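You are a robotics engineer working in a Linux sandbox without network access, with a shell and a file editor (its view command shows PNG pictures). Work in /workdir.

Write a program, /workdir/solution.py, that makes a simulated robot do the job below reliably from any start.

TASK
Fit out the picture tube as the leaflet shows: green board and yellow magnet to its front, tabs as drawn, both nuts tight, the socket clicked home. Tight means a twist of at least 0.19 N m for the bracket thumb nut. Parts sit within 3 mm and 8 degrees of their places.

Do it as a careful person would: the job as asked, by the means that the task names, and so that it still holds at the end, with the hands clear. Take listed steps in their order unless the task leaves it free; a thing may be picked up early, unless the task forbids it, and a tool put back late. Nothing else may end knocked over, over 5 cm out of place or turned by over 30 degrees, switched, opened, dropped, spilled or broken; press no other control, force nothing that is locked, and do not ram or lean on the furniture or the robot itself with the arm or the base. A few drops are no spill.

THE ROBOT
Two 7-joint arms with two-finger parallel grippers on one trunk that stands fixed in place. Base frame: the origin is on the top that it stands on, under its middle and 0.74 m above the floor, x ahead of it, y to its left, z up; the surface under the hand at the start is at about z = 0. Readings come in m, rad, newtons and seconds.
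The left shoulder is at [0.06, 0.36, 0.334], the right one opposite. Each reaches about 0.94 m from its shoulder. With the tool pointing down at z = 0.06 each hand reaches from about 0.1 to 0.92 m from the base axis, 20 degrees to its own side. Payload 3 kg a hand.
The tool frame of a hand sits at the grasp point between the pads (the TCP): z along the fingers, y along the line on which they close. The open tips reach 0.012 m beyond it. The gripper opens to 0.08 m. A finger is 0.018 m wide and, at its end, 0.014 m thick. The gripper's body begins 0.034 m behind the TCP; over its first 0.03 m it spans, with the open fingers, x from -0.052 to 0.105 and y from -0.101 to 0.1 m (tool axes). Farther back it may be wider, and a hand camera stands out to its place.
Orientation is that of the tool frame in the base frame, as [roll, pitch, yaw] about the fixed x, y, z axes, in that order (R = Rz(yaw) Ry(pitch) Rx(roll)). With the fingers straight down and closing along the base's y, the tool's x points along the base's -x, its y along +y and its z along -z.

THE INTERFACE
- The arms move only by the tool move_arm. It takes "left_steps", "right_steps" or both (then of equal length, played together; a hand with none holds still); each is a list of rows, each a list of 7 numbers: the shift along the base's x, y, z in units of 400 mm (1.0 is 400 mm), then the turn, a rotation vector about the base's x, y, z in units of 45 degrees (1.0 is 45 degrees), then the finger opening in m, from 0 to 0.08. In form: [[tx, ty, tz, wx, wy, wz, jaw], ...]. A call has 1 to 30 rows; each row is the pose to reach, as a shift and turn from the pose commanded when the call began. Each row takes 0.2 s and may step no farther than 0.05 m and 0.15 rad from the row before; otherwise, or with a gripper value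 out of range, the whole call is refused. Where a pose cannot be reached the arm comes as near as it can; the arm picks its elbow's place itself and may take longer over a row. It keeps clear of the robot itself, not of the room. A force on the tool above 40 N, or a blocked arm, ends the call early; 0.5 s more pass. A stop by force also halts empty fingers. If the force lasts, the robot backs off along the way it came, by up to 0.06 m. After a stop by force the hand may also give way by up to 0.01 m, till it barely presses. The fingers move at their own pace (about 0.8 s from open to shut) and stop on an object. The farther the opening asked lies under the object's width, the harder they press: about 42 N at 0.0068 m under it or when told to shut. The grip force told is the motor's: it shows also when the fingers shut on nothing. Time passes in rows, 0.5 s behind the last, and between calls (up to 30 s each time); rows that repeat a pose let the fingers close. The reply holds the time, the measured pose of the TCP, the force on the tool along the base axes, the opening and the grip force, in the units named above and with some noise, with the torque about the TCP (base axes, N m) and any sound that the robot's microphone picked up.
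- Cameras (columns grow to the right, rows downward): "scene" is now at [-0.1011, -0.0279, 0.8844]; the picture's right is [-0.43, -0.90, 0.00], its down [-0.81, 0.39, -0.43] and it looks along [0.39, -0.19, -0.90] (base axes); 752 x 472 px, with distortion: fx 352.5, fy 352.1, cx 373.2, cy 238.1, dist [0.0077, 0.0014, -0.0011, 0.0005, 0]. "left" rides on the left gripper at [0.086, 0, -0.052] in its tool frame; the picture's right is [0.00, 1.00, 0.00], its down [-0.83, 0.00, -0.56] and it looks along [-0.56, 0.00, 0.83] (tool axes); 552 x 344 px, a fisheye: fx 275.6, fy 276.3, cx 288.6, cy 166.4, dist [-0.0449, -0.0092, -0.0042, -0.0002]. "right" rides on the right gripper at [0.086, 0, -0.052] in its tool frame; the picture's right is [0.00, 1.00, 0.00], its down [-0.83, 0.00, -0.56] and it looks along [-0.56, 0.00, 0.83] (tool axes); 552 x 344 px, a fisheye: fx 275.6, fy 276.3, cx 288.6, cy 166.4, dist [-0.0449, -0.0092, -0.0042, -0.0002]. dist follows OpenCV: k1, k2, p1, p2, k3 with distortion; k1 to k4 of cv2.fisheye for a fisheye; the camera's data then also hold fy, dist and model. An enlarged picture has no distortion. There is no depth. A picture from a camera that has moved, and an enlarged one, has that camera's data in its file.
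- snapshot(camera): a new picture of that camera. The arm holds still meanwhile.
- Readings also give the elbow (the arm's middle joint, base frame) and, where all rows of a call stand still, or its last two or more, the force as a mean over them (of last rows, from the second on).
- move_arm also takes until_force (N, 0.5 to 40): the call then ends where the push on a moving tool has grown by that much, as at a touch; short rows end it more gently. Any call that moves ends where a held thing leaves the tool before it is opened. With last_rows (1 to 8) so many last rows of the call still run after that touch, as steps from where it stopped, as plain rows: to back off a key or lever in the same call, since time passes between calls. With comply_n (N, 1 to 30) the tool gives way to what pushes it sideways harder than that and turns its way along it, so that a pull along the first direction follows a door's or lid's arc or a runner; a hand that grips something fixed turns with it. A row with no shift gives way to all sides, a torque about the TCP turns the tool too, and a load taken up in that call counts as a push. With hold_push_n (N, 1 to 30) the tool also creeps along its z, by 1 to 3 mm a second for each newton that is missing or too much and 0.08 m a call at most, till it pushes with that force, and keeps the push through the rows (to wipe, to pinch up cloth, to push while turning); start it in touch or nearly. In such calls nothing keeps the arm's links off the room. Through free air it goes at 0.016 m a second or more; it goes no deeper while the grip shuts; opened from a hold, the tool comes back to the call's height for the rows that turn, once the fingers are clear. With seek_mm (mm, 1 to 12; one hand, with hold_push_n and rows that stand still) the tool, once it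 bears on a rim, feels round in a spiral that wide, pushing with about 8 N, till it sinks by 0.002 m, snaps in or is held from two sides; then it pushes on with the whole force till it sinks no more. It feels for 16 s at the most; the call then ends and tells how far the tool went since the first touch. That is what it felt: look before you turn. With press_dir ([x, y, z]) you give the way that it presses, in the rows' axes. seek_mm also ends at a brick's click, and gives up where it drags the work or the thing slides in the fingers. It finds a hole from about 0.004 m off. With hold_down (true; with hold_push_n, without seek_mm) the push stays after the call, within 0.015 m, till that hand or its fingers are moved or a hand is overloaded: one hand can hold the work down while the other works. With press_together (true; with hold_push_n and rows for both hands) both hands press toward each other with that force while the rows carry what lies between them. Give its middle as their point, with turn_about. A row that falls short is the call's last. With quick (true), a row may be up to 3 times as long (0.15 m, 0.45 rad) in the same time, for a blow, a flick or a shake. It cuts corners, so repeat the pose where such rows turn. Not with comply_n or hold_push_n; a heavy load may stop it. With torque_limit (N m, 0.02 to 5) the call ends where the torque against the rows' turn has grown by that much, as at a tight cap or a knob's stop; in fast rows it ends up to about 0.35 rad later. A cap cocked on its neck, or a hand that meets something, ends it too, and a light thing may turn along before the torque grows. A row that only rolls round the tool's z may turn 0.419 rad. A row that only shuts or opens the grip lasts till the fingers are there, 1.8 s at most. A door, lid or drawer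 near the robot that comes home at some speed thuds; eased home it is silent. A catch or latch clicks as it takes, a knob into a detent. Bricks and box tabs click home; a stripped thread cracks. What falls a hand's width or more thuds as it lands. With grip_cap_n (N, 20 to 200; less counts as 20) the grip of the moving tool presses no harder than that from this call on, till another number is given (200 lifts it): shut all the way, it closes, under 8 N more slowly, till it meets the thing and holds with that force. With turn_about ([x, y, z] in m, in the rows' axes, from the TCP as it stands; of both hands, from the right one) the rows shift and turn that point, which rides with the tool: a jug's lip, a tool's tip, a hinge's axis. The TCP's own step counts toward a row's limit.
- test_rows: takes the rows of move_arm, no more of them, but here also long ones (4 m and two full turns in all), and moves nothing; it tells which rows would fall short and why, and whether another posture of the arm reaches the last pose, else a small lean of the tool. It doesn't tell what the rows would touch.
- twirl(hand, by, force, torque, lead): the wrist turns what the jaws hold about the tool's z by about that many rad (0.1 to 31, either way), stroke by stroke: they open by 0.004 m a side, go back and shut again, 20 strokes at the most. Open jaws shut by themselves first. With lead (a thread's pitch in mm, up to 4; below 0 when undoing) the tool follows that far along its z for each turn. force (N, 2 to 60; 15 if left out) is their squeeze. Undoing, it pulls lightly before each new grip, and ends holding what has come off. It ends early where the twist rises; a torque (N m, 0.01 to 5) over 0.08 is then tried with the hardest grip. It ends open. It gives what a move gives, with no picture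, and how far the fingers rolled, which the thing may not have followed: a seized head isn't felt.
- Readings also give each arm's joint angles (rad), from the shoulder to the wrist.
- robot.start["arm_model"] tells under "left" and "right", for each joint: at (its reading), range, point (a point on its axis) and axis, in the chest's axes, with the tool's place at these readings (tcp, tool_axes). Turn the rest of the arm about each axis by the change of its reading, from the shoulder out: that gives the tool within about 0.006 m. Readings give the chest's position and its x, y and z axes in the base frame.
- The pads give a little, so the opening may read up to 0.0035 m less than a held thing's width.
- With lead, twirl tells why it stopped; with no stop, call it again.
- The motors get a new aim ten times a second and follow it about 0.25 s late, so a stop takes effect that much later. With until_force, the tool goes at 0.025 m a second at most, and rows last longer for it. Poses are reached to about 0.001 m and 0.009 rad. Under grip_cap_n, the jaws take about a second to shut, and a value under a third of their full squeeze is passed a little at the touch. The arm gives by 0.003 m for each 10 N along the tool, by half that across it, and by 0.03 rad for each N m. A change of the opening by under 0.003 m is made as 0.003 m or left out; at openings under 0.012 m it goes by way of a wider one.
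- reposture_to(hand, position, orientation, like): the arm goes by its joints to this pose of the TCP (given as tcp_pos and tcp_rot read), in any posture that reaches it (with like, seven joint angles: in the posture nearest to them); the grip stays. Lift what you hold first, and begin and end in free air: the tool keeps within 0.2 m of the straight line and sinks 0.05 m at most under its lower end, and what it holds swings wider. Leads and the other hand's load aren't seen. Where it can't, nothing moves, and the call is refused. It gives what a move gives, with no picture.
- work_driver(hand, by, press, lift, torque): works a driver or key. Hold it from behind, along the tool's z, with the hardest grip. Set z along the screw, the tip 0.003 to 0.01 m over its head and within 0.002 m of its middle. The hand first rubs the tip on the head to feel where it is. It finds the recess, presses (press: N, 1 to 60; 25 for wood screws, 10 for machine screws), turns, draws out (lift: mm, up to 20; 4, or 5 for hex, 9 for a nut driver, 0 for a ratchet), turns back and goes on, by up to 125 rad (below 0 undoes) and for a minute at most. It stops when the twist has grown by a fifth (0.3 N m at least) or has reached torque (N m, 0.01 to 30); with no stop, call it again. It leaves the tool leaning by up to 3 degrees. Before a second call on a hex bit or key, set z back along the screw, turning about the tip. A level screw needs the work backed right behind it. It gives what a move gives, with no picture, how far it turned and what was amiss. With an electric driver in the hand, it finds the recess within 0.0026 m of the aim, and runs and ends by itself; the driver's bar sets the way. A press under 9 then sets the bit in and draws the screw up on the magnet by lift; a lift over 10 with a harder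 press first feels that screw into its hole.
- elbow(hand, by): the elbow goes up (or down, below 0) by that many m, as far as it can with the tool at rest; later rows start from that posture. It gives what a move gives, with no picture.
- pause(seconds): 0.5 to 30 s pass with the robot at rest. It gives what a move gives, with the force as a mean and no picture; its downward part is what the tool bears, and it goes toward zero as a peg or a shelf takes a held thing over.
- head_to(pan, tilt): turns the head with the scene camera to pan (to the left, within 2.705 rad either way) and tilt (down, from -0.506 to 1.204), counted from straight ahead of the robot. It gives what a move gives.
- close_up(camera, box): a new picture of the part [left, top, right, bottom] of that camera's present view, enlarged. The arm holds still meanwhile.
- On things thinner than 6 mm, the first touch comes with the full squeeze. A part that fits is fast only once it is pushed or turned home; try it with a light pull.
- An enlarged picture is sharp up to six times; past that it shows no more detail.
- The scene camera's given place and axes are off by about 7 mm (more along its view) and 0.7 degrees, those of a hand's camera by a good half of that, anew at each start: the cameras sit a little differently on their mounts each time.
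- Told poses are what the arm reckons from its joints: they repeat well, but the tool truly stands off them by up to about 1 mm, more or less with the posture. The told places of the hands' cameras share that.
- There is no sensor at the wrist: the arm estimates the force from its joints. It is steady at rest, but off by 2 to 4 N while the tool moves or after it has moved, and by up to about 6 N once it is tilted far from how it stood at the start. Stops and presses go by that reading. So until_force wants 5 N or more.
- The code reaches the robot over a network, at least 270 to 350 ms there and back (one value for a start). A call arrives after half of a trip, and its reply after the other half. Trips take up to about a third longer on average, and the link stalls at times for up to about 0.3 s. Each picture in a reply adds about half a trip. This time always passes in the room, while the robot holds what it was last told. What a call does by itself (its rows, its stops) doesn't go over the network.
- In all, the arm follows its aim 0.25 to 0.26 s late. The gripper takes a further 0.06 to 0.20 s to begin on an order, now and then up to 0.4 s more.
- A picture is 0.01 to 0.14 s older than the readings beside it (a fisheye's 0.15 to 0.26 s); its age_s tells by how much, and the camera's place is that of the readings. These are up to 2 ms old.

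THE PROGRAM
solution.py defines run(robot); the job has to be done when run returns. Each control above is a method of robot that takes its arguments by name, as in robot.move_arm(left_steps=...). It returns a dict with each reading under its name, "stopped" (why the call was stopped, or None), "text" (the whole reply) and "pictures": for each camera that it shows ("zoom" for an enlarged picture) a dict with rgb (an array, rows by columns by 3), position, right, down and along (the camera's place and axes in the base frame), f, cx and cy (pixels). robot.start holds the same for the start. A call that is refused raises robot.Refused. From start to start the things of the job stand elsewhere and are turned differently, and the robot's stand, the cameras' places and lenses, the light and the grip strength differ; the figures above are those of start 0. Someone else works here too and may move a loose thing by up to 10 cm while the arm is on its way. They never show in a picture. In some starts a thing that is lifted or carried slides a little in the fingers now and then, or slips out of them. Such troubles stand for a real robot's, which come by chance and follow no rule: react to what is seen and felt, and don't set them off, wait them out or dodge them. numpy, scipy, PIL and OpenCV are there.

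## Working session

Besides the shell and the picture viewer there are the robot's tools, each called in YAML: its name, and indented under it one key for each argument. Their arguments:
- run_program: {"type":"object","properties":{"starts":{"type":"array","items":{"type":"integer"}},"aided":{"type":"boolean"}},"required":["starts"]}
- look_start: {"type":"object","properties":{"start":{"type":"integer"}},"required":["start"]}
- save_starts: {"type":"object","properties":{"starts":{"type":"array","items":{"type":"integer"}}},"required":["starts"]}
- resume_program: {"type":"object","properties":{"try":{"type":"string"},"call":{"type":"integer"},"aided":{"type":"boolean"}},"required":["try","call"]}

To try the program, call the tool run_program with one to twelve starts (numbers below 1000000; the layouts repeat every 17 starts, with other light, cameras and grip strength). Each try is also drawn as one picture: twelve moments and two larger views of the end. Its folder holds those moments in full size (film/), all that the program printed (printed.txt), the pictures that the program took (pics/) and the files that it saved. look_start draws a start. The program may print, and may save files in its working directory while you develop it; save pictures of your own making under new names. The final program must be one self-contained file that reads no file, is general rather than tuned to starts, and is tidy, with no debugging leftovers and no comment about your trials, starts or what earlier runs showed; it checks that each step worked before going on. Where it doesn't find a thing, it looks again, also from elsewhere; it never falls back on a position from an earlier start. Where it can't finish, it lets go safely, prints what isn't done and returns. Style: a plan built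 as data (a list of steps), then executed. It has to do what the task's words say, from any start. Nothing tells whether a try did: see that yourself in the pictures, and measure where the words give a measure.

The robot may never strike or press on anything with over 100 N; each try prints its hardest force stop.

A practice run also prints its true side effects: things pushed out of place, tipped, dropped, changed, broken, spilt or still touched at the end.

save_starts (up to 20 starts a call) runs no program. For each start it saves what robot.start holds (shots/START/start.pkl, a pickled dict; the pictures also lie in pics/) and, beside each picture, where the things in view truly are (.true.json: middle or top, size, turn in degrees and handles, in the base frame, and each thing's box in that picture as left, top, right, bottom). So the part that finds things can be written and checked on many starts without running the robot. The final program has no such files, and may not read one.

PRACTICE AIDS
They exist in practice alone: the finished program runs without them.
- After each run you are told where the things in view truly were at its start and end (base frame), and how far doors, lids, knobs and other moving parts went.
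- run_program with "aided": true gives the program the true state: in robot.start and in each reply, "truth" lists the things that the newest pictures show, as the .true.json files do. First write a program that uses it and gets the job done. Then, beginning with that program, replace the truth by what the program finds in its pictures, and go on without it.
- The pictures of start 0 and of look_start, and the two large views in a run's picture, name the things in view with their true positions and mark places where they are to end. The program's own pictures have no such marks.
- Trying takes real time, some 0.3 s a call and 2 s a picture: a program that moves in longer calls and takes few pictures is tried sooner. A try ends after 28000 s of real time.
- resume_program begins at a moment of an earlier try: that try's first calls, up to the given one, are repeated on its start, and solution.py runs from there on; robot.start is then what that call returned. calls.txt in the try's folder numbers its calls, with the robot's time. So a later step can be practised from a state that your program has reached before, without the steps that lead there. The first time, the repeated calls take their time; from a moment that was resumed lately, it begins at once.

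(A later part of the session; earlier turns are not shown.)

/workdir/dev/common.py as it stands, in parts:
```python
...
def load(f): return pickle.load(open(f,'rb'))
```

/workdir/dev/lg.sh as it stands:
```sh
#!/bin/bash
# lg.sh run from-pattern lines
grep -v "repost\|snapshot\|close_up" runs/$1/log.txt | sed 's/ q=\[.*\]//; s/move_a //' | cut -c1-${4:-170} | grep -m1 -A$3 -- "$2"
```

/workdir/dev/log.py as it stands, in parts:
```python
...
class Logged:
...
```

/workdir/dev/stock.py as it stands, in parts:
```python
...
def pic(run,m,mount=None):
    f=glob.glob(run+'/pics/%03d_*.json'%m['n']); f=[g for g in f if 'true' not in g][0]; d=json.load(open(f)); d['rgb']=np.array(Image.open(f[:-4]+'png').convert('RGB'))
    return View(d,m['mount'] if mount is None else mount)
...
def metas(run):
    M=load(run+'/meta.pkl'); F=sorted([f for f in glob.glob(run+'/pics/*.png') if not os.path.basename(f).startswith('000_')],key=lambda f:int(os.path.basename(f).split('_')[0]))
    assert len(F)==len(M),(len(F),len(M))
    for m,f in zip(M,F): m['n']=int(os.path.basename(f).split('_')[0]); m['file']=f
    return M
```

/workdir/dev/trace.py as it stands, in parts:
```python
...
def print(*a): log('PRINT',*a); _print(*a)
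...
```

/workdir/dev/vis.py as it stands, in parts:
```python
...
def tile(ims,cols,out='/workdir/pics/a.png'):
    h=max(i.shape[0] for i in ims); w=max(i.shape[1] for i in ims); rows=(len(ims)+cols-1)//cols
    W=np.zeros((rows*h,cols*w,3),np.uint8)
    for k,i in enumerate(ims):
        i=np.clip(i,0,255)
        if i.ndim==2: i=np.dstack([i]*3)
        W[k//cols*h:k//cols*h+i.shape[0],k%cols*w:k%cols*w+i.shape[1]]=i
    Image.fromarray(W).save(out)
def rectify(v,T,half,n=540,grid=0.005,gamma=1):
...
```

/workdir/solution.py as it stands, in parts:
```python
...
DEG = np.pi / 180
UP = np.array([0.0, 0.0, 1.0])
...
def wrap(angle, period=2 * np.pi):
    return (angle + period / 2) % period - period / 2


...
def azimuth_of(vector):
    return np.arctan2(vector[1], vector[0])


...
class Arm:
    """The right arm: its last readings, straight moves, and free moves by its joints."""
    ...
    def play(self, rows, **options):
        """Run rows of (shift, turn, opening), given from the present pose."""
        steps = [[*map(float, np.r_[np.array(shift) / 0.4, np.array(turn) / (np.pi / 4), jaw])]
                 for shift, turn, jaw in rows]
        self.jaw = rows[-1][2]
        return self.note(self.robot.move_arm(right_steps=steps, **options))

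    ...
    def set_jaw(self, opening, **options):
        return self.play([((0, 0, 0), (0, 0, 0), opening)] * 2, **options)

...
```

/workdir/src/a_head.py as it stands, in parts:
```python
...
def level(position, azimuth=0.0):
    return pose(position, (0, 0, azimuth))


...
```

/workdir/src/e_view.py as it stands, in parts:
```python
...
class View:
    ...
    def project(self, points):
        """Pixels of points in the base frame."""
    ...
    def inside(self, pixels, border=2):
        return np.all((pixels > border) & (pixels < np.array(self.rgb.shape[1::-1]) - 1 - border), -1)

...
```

View /workdir/pics/a.png

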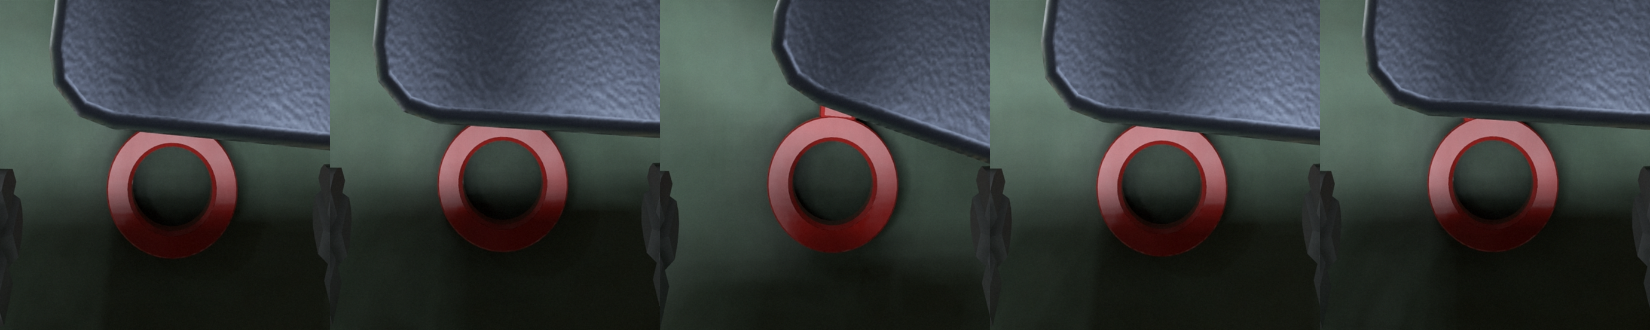

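```bash
cd /workdir; cat > /tmp/t.py <<'E'
exec(open('/workdir/dev/stock.py').read())
run='/workdir/runs/034_start16'
M=metas(run); P=[m for m in M if m['who']=='look_round'][-18:]
ims=[np.array(Image.open(m['file']).convert('RGB')) for m in P if 'right' in m['file']]
print([ (m['T'][:3,3]) for m in M if m['who']=='pick'][-1], [pic(run,m).T[:3,3] for m in M if m['who']=='pick'][-1])
tile([ims[4],ims[5],ims[6],np.array(Image.open(run+'/pics/000_scene.png').convert('RGB'))[:344,:552]],2)
E
OMP_NUM_THREADS=1 python3 /tmp/t.py
```

```text
[ 0.095 -0.011  0.076] [ 0.071 -0.013  0.173]
```

View /workdir/pics/a.png

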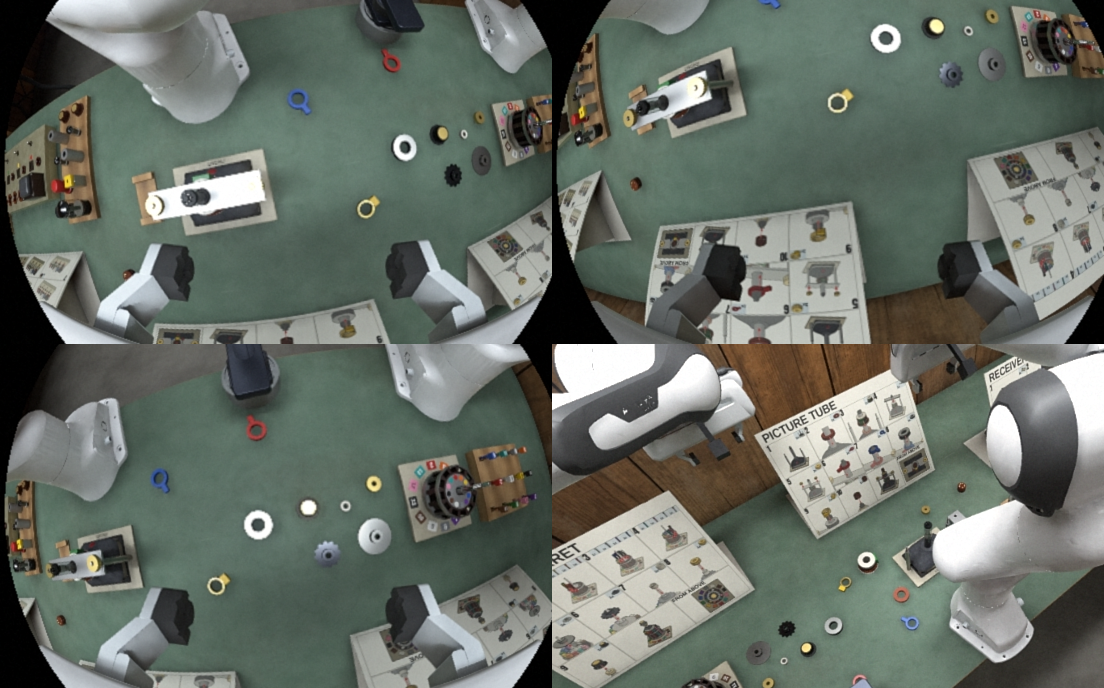

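```bash
cd /workdir; cat > /tmp/t.py <<'E'
exec(open('/workdir/dev/stock.py').read())
ims=[]
for run in sorted(glob.glob('/workdir/runs/03[124]_start*')):
    try: M=metas(run)
    except Exception as e: print(run,e); continue
    best=None
    for m in M:
        if m['who']=='look_round' and 'right' in m['file']:
            d=np.linalg.norm(m['T'][:2,3]-(.3,.05))
            if best is None or d<best[0]: best=d,m
    v=pic(run,best[1]); u=v.project(np.array([0,0,.05])); x,y=u.astype(int)
    im=cv2.warpAffine(v.rgb,np.array([[2,0,110-2*x],[0,2,110-2*y]],float),(220,240),flags=cv2.INTER_CUBIC)
    cv2.putText(im,run.split('/')[-1],(3,234),0,.45,(255,255,0),1); ims.append(im)
tile(ims,8)
E
OMP_NUM_THREADS=1 python3 /tmp/t.py
```

```text
(no output)
```

View /workdir/pics/a.png

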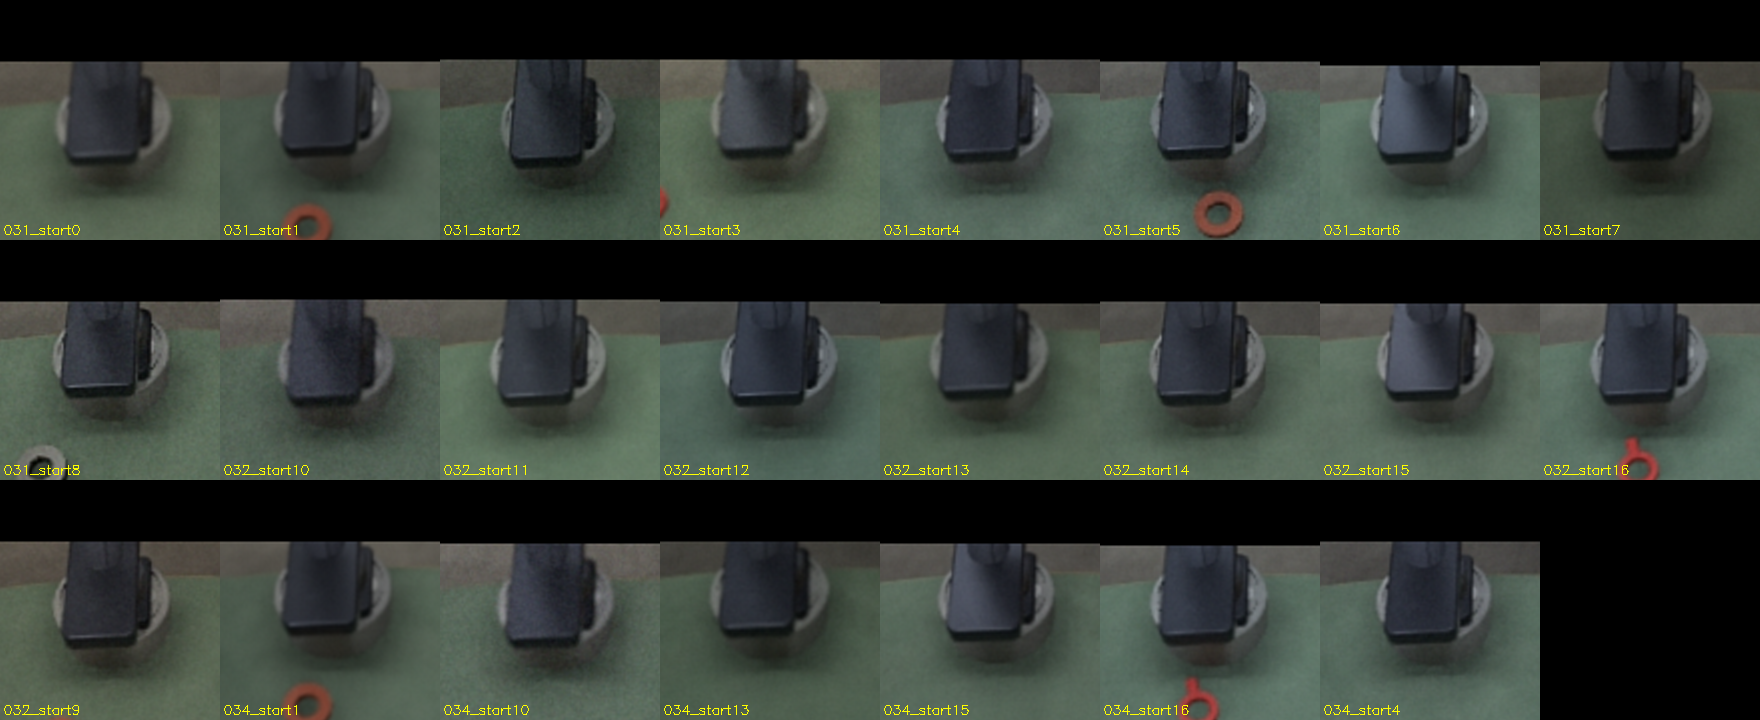

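```bash
cd /workdir; cat > /tmp/t.py <<'E'
exec(open('/workdir/dev/stock.py').read())
run='/workdir/runs/034_start16'; M=metas(run)
V=[pic(run,m,M[-1]['mount']) for m in M if m['who']=='look_round' and 'zoom' in m['file']][-14:]
V=[v for v in V if v.inside(v.project(np.array([.05,0,.09]))) ]+[pic(run,m) for m in M if m['who']=='pick'][-3:-1]
print([v.T[:3,3] for v in V])
ims=[]
for z in (.07,.09,.11,.13):
    ims+= [rectify(v,level((.04,0,z)),.06,240,.01,.6) for v in V]
tile(ims,len(V))
E
OMP_NUM_THREADS=1 python3 /tmp/t.py
```

```text
[array([0.265, 0.049, 0.444]), array([ 0.265, -0.158,  0.444]), array([ 0.265, -0.243,  0.444]), array([0.265, 0.007, 0.444]), array([ 0.072, -0.019,  0.173]), array([ 0.07 , -0.014,  0.173])]
```

View /workdir/pics/a.png

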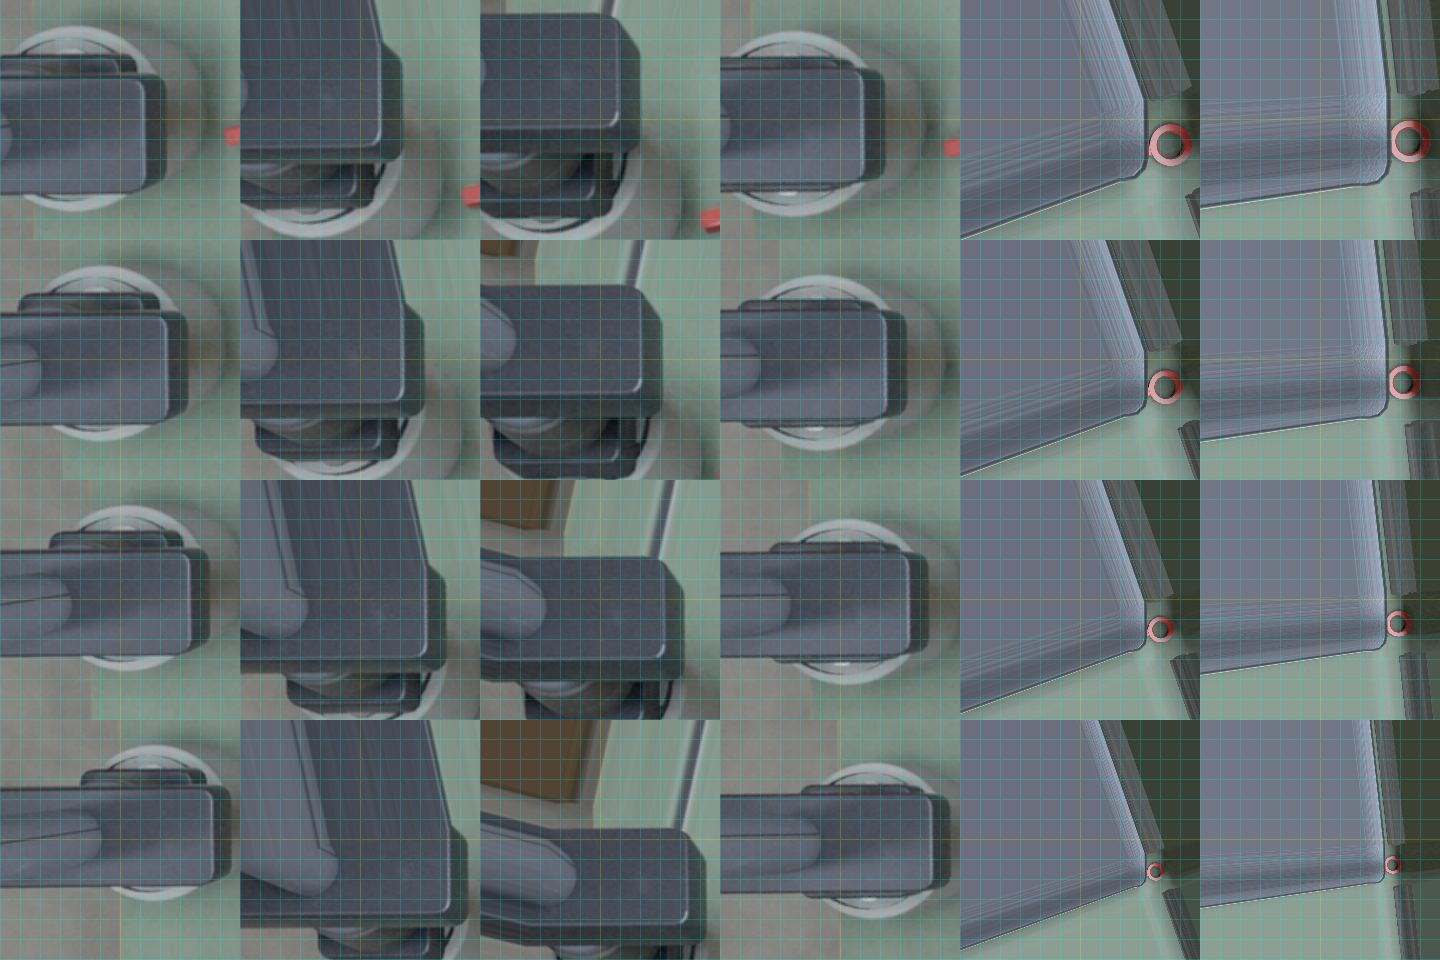

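```bash
cd /workdir; grep -n "^tighten" runs/034_start1/log.txt; dev/lg.sh 034_start1 "^tighten" 150 190 | sed 's/ p=\[[^]]*\]//; s/stopped early: //' | cut -c1-150 | awk 'NR<=8 || /torque|seen|PRINT|tighten/' | head -40; grep "torque" runs/034_start1[035]/log.txt runs/034_start4/log.txt | sed 's/ p=\[[^]]*\]//' | cut -c9-170 | head -30
```

```text
318:tighten bracket thumb nut1
382:tighten bracket thumb nut-1
tighten bracket thumb nut1
   #163 t=349 (0.9) w=0.0421 g=0 F=[0.0, -0.7, 0.8] Tz=-0.2 
   #168 t=367 (1.9) w=0.0421 g=0 F=[-0.3, -1.5, 0.7] Tz=0.0 
sight bracket thumb nut1 [0.12, 0.113]
     fit sight share 0.55 (256.5 -315.8 119.5) az -179.6 tilt 0.0
     fit sight share 0.26 (256.9 -316.0 112.7) az -179.6 tilt 0.0
  -> seen (256.5 -315.8 119.5) az -179.6 tilt 0.0 truth ([0.257, -0.316, 0.126], -120.0, 0)
   #170 t=370 (2.1) w=0.0421 g=0 F=[1.0, 0.3, 0.0] Tz=-0.02 
   #205 t=495 (5.0) w=0.0250 g=25 F=[-1.1, -2.4, 1.2] Tz=-0.04 stopped in row 5 (right hand): the torque grew by the amount asked; the commanded pose 
   #209 t=502 (2.8) w=0.0247 g=26 F=[-3.6, 0.2, 2.2] Tz=0.13 stopped in row 2 (right hand): the torque grew by the amount asked; the commanded pose is
  -> seen (257.0 -315.7 112.9) az -179.6 tilt 0.0 truth ([0.258, -0.317, 0.12], -138.0, 0)
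tighten bracket thumb nut-1
  -> seen (257.3 -183.8 119.6) az -179.6 tilt 0.0 truth ([0.257, -0.185, 0.126], -23.0, 0)
   #229 t=541 (2.7) w=0.0248 g=25 F=[-0.3, -0.8, 1.8] Tz=0.08 stopped in row 3 (right hand): the torque grew by the amount asked; the commanded pose i
   #249 t=608 (7.2) w=0.0247 g=25 F=[-1.0, -0.9, 0.9] Tz=0.12 stopped in row 6 (right hand): the torque grew by the amount asked; the commanded pose i
   #253 t=615 (6.1) w=0.0247 g=24 F=[-1.9, -1.3, 1.6] Tz=0.1 stopped in row 4 (right hand): the torque grew by the amount asked; the commanded pose is
  -> seen (256.8 -184.1 114.8) az -179.6 tilt 0.0 truth ([0.257, -0.184, 0.122], -148.0, 0)
  -> seen (256.0 -249.4 113.2) az 132.1 tilt 0.0 truth ([0.252, -0.245, 0.117], -139.0, 0)
_start10/log.txt:   #176 move_a t=371 (2.5) w=0.0252 g=30 F=[-3.4, -2.3, -0.2] Tz=-0.04 stopped in row 3 (right hand): the torque grew by the amount asked; the co
_start10/log.txt:   #204 move_a t=467 (3.2) w=0.0250 g=30 F=[-1.8, -1.3, -0.7] Tz=-0.2 stopped in row 3 (right hand): the torque grew by the amount asked; the com
_start10/log.txt:   #208 move_a t=473 (2.7) w=0.0247 g=30 F=[-1.9, -2.4, 1.8] Tz=-0.07 stopped in row 2 (right hand): the torque grew by the amount asked; the com
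_start10/log.txt:   #257 move_a t=617 (2.9) w=0.0250 g=30 F=[-1.5, -6.4, 1.1] Tz=-0.02 stopped in row 4 (right hand): the torque grew by the amount asked; the com
_start10/log.txt:   #265 move_a t=640 (2.3) w=0.0247 g=30 F=[-5.4, -4.9, -1.2] Tz=0.15 stopped in row 2 (right hand): the torque grew by the amount asked; the com
_start10/log.txt:   #269 move_a t=646 (2.5) w=0.0248 g=30 F=[-2.9, -1.1, -0.4] Tz=0.08 stopped in row 2 (right hand): the torque grew by the amount asked; the com
_start13/log.txt:   #199 move_a t=448 (3.0) w=0.0252 g=31 F=[-1.9, 0.4, 1.1] Tz=-0.07 stopped in row 3 (right hand): the torque grew by the amount asked; the comm
_start13/log.txt:   #219 move_a t=514 (2.6) w=0.0248 g=31 F=[0.0, -0.1, -0.3] Tz=0.17 stopped in row 2 (right hand): the torque grew by the amount asked; the comm
_start13/log.txt:   #227 move_a t=536 (2.6) w=0.0248 g=30 F=[0.4, -0.1, 0.1] Tz=0.19 stopped in row 2 (right hand): the torque grew by the amount asked; the comma
_start13/log.txt:   #231 move_a t=543 (2.4) w=0.0248 g=31 F=[0.6, -1.6, -0.5] Tz=0.12 stopped in row 2 (right hand): the torque grew by the amount asked; the comm
_start13/log.txt:   #280 move_a t=686 (3.2) w=0.0248 g=31 F=[-1.5, 2.8, 0.1] Tz=-0.07 stopped in row 4 (right hand): the torque grew by the amount asked; the comm
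_start13/log.txt:   #284 move_a t=692 (2.2) w=0.0244 g=31 F=[-1.9, -0.6, 2.4] Tz=0.23 stopped in row 2 (right hand): the torque grew by the amount asked; the comm
_start15/log.txt:   #191 move_a t=444 (3.5) w=0.0247 g=35 F=[0.2, 0.2, 0.7] Tz=0.01 stopped in row 3 (right hand): the torque grew by the amount asked; the comman
_start15/log.txt:   #195 move_a t=450 (2.8) w=0.0245 g=35 F=[0.8, 2.2, 2.3] Tz=0.18 stopped in row 2 (right hand): the torque grew by the amount asked; the comman
_start15/log.txt:   #244 move_a t=591 (2.7) w=0.0245 g=35 F=[-0.9, -0.4, 3.2] Tz=0.01 stopped in row 3 (right hand): the torque grew by the amount asked; the comm
_start15/log.txt:   #248 move_a t=597 (2.6) w=0.0249 g=35 F=[-5.8, -1.3, 2.3] Tz=-0.05 stopped in row 3 (right hand): the torque grew by the amount asked; the com
_start4/log.txt:   #295 move_a t=682 (3.5) w=0.0246 g=27 F=[-0.2, 1.4, 0.3] Tz=-0.24 stopped in row 3 (right hand): the torque grew by the amount asked; the comma
_start4/log.txt:   #299 move_a t=689 (2.0) w=0.0252 g=27 F=[-1.7, 2.7, -0.6] Tz=-0.2 stopped in row 2 (right hand): the torque grew by the amount asked; the comma
_start4/log.txt:   #348 move_a t=835 (2.5) w=0.0249 g=27 F=[0.6, 0.7, -2.4] Tz=-0.22 stopped in row 4 (right hand): the torque grew by the amount asked; the comma
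_start4/log.txt:   #352 move_a t=842 (2.2) w=0.0246 g=27 F=[1.9, 1.4, -0.9] Tz=-0.08 stopped in row 3 (right hand): the torque grew by the amount asked; the comma
```

```bash
cd /workdir; for r in 1 10 13 15 4; do echo start $r; grep -B6 "^sight bracket thumb nut.* \[0.113" runs/034_start$r/log.txt | grep "^   #" | sed 's/ p=\[[^]]*\]//; s/stopped in row \([0-9]\).*/STOP \1/; s/move_a //' | awk '{printf "%s %s %s %s %s %s | ", $1,$4,$5,$9,$10,$11; if (NR%6==0) print ""}'; done; grep -h -i -o "sound[^;]*\|crack.\{0,30\}\|heard.\{0,40\}\|microphone.\{0,50\}" runs/034*/log.txt | sort | uniq -c; tail -n 12 runs/034_start1/printed.txt | cut -c1-400
```

```text
start 1
#207 w=0.0338 g=0 Tz=0.01   | #208 w=0.0251 g=25 Tz=0.0   | #209 w=0.0247 g=26 Tz=0.13 STOP 2 | #210 w=0.0248 g=25 Tz=-0.06   | #211 w=0.0337 g=0 Tz=-0.08   | #212 w=0.0337 g=0 Tz=-0.07   | 
#251 w=0.0347 g=0 Tz=-0.07   | #252 w=0.0247 g=24 Tz=-0.13   | #253 w=0.0247 g=24 Tz=0.1 STOP 4 | #254 w=0.0247 g=25 Tz=0.13   | #255 w=0.0347 g=0 Tz=0.16   | #256 w=0.0347 g=0 Tz=-0.14   | 
start 10
#206 w=0.0338 g=0 Tz=-0.12   | #207 w=0.0250 g=30 Tz=-0.17   | #208 w=0.0247 g=30 Tz=-0.07 STOP 2 | #209 w=0.0248 g=30 Tz=0.2   | #210 w=0.0338 g=0 Tz=-0.12   | #211 w=0.0338 g=0 Tz=-0.16   | 
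#267 w=0.0346 g=0 Tz=-0.08   | #268 w=0.0250 g=30 Tz=-0.06   | #269 w=0.0248 g=30 Tz=0.08 STOP 2 | #270 w=0.0250 g=30 Tz=0.14   | #271 w=0.0340 g=0 Tz=0.03   | #272 w=0.0340 g=0 Tz=0.01   | 
start 13
#229 w=0.0347 g=0 Tz=-0.06   | #230 w=0.0246 g=31 Tz=-0.17   | #231 w=0.0248 g=31 Tz=0.12 STOP 2 | #232 w=0.0249 g=31 Tz=0.15   | #233 w=0.0339 g=0 Tz=-0.01   | #234 w=0.0339 g=0 Tz=0.0   | 
#282 w=0.0338 g=0 Tz=-0.03   | #283 w=0.0246 g=31 Tz=-0.17   | #284 w=0.0244 g=31 Tz=0.23 STOP 2 | #285 w=0.0246 g=31 Tz=0.23   | #286 w=0.0347 g=0 Tz=0.08   | #287 w=0.0347 g=0 Tz=-0.02   | 
start 15
#193 w=0.0346 g=0 Tz=0.04   | #194 w=0.0245 g=35 Tz=0.18   | #195 w=0.0245 g=35 Tz=0.18 STOP 2 | #196 w=0.0245 g=35 Tz=0.14   | #197 w=0.0346 g=0 Tz=0.01   | #198 w=0.0346 g=0 Tz=-0.01   | 
#246 w=0.0346 g=0 Tz=-0.07   | #247 w=0.0251 g=35 Tz=-0.06   | #248 w=0.0249 g=35 Tz=-0.05 STOP 3 | #249 w=0.0251 g=35 Tz=0.18   | #250 w=0.0340 g=0 Tz=-0.06   | #251 w=0.0340 g=0 Tz=-0.09   | 
start 4
#297 w=0.0348 g=0 Tz=-0.14   | #298 w=0.0246 g=27 Tz=-0.33   | #299 w=0.0252 g=27 Tz=-0.2 STOP 2 | #300 w=0.0252 g=27 Tz=-0.05   | #301 w=0.0339 g=0 Tz=-0.23   | #302 w=0.0339 g=0 Tz=-0.07   | 
#350 w=0.0339 g=0 Tz=-0.19   | #351 w=0.0252 g=27 Tz=-0.26   | #352 w=0.0246 g=27 Tz=-0.08 STOP 3 | #353 w=0.0246 g=28 Tz=0.24   | #354 w=0.0336 g=0 Tz=-0.11   | #355 w=0.0336 g=0 Tz=-0.13   | 
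      5 heard: snap
fit the blue centring ring: the blue centring ring isn't where it was
The picture tube is fitted out.
```

```bash
cd /workdir; ls dev; ls runs | tr '\n' ' '; echo; grep -l "torque" runs/0[12]*/solution.py | tr '\n' ' '; echo; sed -n 195,215p runs/034_start1/calls.txt; python3 - <<'E'
import pickle
s=pickle.load(open('/workdir/shots/1/start.pkl','rb')); print(list(s))
E
```

```text
aik.py
base0.py
cal.pkl
common.py
first4.py
kin.py
lg.sh
log.py
mk.sh
mont.py
proto.py
r1.py
r2.py
r3.py
r4.py
rect.py
shapes.py
stock.py
stock_17.pkl
stock_18.pkl
stock_19.pkl
stock_20.pkl
stock_21.pkl
stock_22.pkl
stock_23.pkl
stock_24.pkl
stock_25.pkl
stock_26.pkl
stock_27.pkl
stock_28.pkl
stock_29.pkl
stock_30.pkl
stock_33.pkl
t1.py
t10.py
t11.py
t12.py
t13.py
t2.py
t3.py
t4.py
t5.py
t6.py
t7.py
t8.py
t9.py
trace.py
v1.py
v10.py
v11.py
v12.py
v12b.py
v2.py
v3.py
v4.py
v5.py
v6.py
v7.py
v8.py
v9.py
vis.py
vm.py
w1.py
w2.py
w3.py
w4.py
w5.py
w6.py
w7.py
002_start0 003_start0 004_start1 005_start1 006_start8 007_start1 008_start1 009_start1 010_start15 011_start15 012_start15 013_start15 014_start15 015_start15 016_start15 017_start15 018_start15 019_start15 020_start15 021_start15 022_start15 023_start15 024_start15 025_start15 026_start15 027_start15 028_start15 029_start17 029_start18 029_start19 029_start20 030_start21 030_start22 030_start23 030_start24 030_start25 030_start26 030_start27 030_start28 030_start29 030_start30 030_start31 030_start33 031_start0 031_start1 031_start2 031_start3 031_start4 031_start5 031_start6 031_start7 031_start8 032_start10 032_start11 032_start12 032_start13 032_start14 032_start15 032_start16 032_start9 033_start10 033_start13 033_start15 034_start1 034_start10 034_start13 034_start15 034_start16 034_start4 
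runs/010_start15/solution.py runs/011_start15/solution.py runs/012_start15/solution.py runs/013_start15/solution.py runs/014_start15/solution.py runs/015_start15/solution.py runs/016_start15/solution.py runs/017_start15/solution.py runs/018_start15/solution.py runs/019_start15/solution.py runs/020_start15/solution.py runs/021_start15/solution.py runs/022_start15/solution.py runs/023_start15/solution.py runs/024_start15/solution.py runs/025_start15/solution.py runs/026_start15/solution.py runs/027_start15/solution.py runs/028_start15/solution.py runs/029_start17/solution.py runs/029_start18/solution.py runs/029_start19/solution.py runs/029_start20/solution.py 
195 462.9 s move_arm
196 464.8 s move_arm
197 467.0 s move_arm
198 468.6 s move_arm
199 477.2 s move_arm
200 478.8 s move_arm
201 481.2 s move_arm
202 482.9 s move_arm
203 491.3 s move_arm
204 493.1 s move_arm
205 495.3 s move_arm
206 496.9 s move_arm
207 498.9 s move_arm
208 500.6 s move_arm
209 501.8 s move_arm
210 503.6 s move_arm
211 505.0 s move_arm
212 506.1 s move_arm
213 506.4 s close_up
214 508.1 s move_arm
215 509.1 s move_arm
['stopped', 'text', 'time_s', 'left_tcp_pos', 'left_tcp_rot', 'left_contact_force', 'left_ft_torque', 'left_width', 'left_gripper_force', 'left_joint angles', 'left_elbow', 'right_tcp_pos', 'right_tcp_rot', 'right_contact_force', 'right_ft_torque', 'right_width', 'right_gripper_force', 'right_joint angles', 'right_elbow', 'chest position', 'chest axes', 'head pan, tilt', 'pictures', 'arm_model']
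```

```bash
cd /workdir; cat > dev/e1.py <<'E'

def run(robot):
    R=Logged(robot); arm=Arm(R); arm.jaw=0; still=np.zeros(3)
    def tz(n=4):
        return np.mean([arm.play([(still,still,arm.jaw)]*2)['right_ft_torque'][2] for _ in range(n)])
    def tr():
        o=R.close_up(camera='right',box=[150.,40.,450.,340.])
        return [(t['name'][-4:],t['yaw'],t['centre']) for t in o['truth'] if 'nut' in t['name'] and np.linalg.norm(t['centre'][:2]-arm.T[:2,3])<.02 or t['name']=='picture tube']
    o=arm.play([(still,still,0)]*3); print(o['text'][:900])
    a0=azimuth_of(arm.T[:3,0])
    for k in range(16):
        d=.3 if k<3 else .1
        arm.play([(still,-UP*d/2,0),(still,-UP*d,0)])
        print('%.0f tz %.2f F %s'%(wrap(azimuth_of(arm.T[:3,0])-a0)/DEG,tz(),np.round(arm.force,1)),tr())
        if k in(9,15):
            arm.set_jaw(.034); print('open tz %.2f'%tz(),tr()); arm.set_jaw(0); print('shut tz %.2f'%tz())
E
cat src/[a-d]_*.py dev/log.py dev/e1.py > solution.py
```

```text
(no output)
```

resume_program:
  try: "034_start1"
  call: 204
  aided: true

```text
start 1: the program ran to its end; ended at 625 s after 119 calls; force stops 0; side effects: pt nut1 is still touched; picture: runs/035_start1/film.png
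truly, at the start (base frame, m): rubber cushion ring middle [0.097, -0.021, 0.004], turned -6.0 degrees; deflection yoke middle [0.066, -0.154, 0.016], turned -62.0 degrees; yoke bracket middle [0.271, -0.389, 0.017], turned -8.0 degrees; red centring ring middle [0.344, -0.07, 0.004], turned 168.0 degrees; blue centring ring middle [0.155, -0.15, 0.004], turned -177.0 degrees; focus magnet middle [0.214, -0.097, 0.007], turned -96.0 degrees; ion trap middle [0.288, 0.028, 0.005], turned -23.0 degrees; bracket thumb nut middle [0.179, -0.461, 0.007], turned -74.0 degrees; bracket thumb nut middle [0.286, -0.461, 0.007], turned -102.0 degrees; neck socket middle [0.378, -0.471, 0.009], turned -89.0 degrees; bracket rest middle [0.271, -0.389, 0.007], turned -98.0 degrees; picture tube middle [0.257, -0.25, 0.086], turned -90.0 degrees; tall glass tube middle [0.229, -0.548, 0.053], turned -90.0 degrees; picture tube leaflet middle [0.55, -0.211, 0.133], turned -101.0 degrees; yellow coil can middle [0.177, -0.548, 0.037], turned -90.0 degrees; black metal tube middle [0.229, -0.598, 0.036], turned -90.0 degrees
truly, at the end (base frame, m): rubber cushion ring middle [0.269, -0.248, 0.072], turned -5.0 degrees; deflection yoke middle [0.268, -0.248, 0.092], turned -98.0 degrees; yoke bracket middle [0.267, -0.249, 0.111], turned 81.0 degrees; red centring ring middle [0.344, -0.07, 0.004], turned 168.0 degrees; blue centring ring middle [0.155, -0.15, 0.004], turned -177.0 degrees; focus magnet middle [0.214, -0.097, 0.007], turned -96.0 degrees; ion trap middle [0.288, 0.028, 0.005], turned -23.0 degrees; bracket thumb nut middle [0.278, -0.183, 0.126], turned -33.0 degrees; bracket thumb nut middle [0.258, -0.313, 0.12], turned -149.0 degrees; neck socket middle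 [0.378, -0.471, 0.009], turned -89.0 degrees; picture tube middle [0.268, -0.248, 0.086], turned -99.0 degrees; bracket rest middle [0.271, -0.389, 0.007], turned -98.0 degrees; tall glass tube middle [0.229, -0.548, 0.053], turned -90.0 degrees; yellow coil can middle [0.177, -0.548, 0.037], turned -90.0 degrees; black metal tube middle [0.229, -0.598, 0.036], turned -90.0 degrees; picture tube leaflet middle [0.55, -0.211, 0.133], turned -101.0 degrees
.5, -2.8, 1.6]
right_mean force: [-3.47, -3.13, 1.21]
right_ft_torque: [0.18, -0.34, 0.1]
right_width: 0.0247
right_gripper_force: 25.0
right_joint angles: [-0.883, -0.161, 0.963, 2.815, -2.808, -0.442, 0.559]
right_elbow: [0.1102, -0.314, 0.6532]
right joints allow a turn about the tool's z of: [2.094, -4.189]
chest position: [-0.0001, -0.0002, 0.3339]
chest axes: [[1.0, 0.0, 0.0], [0.0, 1.0, 0.0], [0.0, 0.0, 1.0]]
head pan, tilt: [-0.717, 1.1
-17 tz 0.07 F [ 0.9 -0.8  2.4] [(' nut', -135.0, [0.258, -0.317, 0.12]), ('tube', -90.0, [0.257, -0.251, 0.086])]
-34 tz 0.15 F [ 0.8 -0.8  0.7] [(' nut', -138.0, [0.258, -0.317, 0.12]), ('tube', -90.0, [0.257, -0.251, 0.086])]
-51 tz -0.09 F [-0.4 -0.6  2.2] [(' nut', -139.0, [0.258, -0.317, 0.12]), ('tube', -90.0, [0.257, -0.251, 0.086])]
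-57 tz -0.01 F [-1.6  1.1  2.3] [(' nut', -139.0, [0.258, -0.317, 0.12]), ('tube', -90.0, [0.257, -0.251, 0.086])]
-63 tz 0.07 F [-0.8 -0.9  1.7] [(' nut', -139.0, [0.258, -0.317, 0.12]), ('tube', -90.0, [0.257, -0.251, 0.086])]
-69 tz 0.03 F [-0.6 -1.4  0.4] [(' nut', -139.0, [0.258, -0.317, 0.12]), ('tube', -90.0, [0.257, -0.251, 0.086])]
-74 tz -0.09 F [-0.4 -1.5  1.2] [(' nut', -139.0, [0.258, -0.317, 0.12]), ('tube', -90.0, [0.257, -0.251, 0.086])]
-80 tz 0.20 F [-1.  -1.8  1.7] [(' nut', -139.0, [0.258, -0.317, 0.12]), ('tube', -90.0, [0.257, -0.251, 0.086])]
-85 tz 0.23 F [-0.8 -0.4  1.1] [(' nut', -139.0, [0.258, -0.317, 0.12]), ('tube', -90.0, [0.257, -0.251, 0.086])]
-91 tz 0.10 F [ 0.5 -4.1  1.4] [(' nut', -140.0, [0.258, -0.317, 0.12]), ('tube', -90.0, [0.257, -0.251, 0.086])]
open tz 0.06 [(' nut', -140.0, [0.258, -0.317, 0.12]), ('tube', -90.0, [0.257, -0.251, 0.086])]
shut tz 0.07
-97 tz 0.14 F [ 1.4 -2.7  0.7] [(' nut', -140.0, [0.258, -0.317, 0.12]), ('tube', -90.0, [0.257, -0.251, 0.086])]
-103 tz 0.04 F [ 3.3 -2.8  1.2] [(' nut', -139.0, [0.257, -0.317, 0.12]), ('tube', -90.0, [0.257, -0.251, 0.086])]
-108 tz 0.09 F [-2.  -1.5  2.5] [(' nut', -139.0, [0.257, -0.317, 0.12]), ('tube', -90.0, [0.257, -0.251, 0.086])]
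-114 tz 0.18 F [ 0.2 -0.7  1.8] [(' nut', -140.0, [0.257, -0.317, 0.12]), ('tube', -90.0, [0.257, -0.251, 0.086])]
-119 tz 0.74 F [-8.2  3.1  2.4] [(' nut', -143.0, [0.257, -0.314, 0.12]), ('tube', -93.0, [0.261, -0.249, 0.086])]
-125 tz 0.53 F [-5.6  9.1  6.8] [(' nut', -149.0, [0.258, -0.313, 0.12]), ('tube', -99.0, [0.268, -0.248, 0.086])]
open tz -0.03 [(' nut', -149.0, [0.258, -0.313, 0.12]), ('tube', -99.0, [0.268, -0.248, 0.086])]
shut tz 0.02
```

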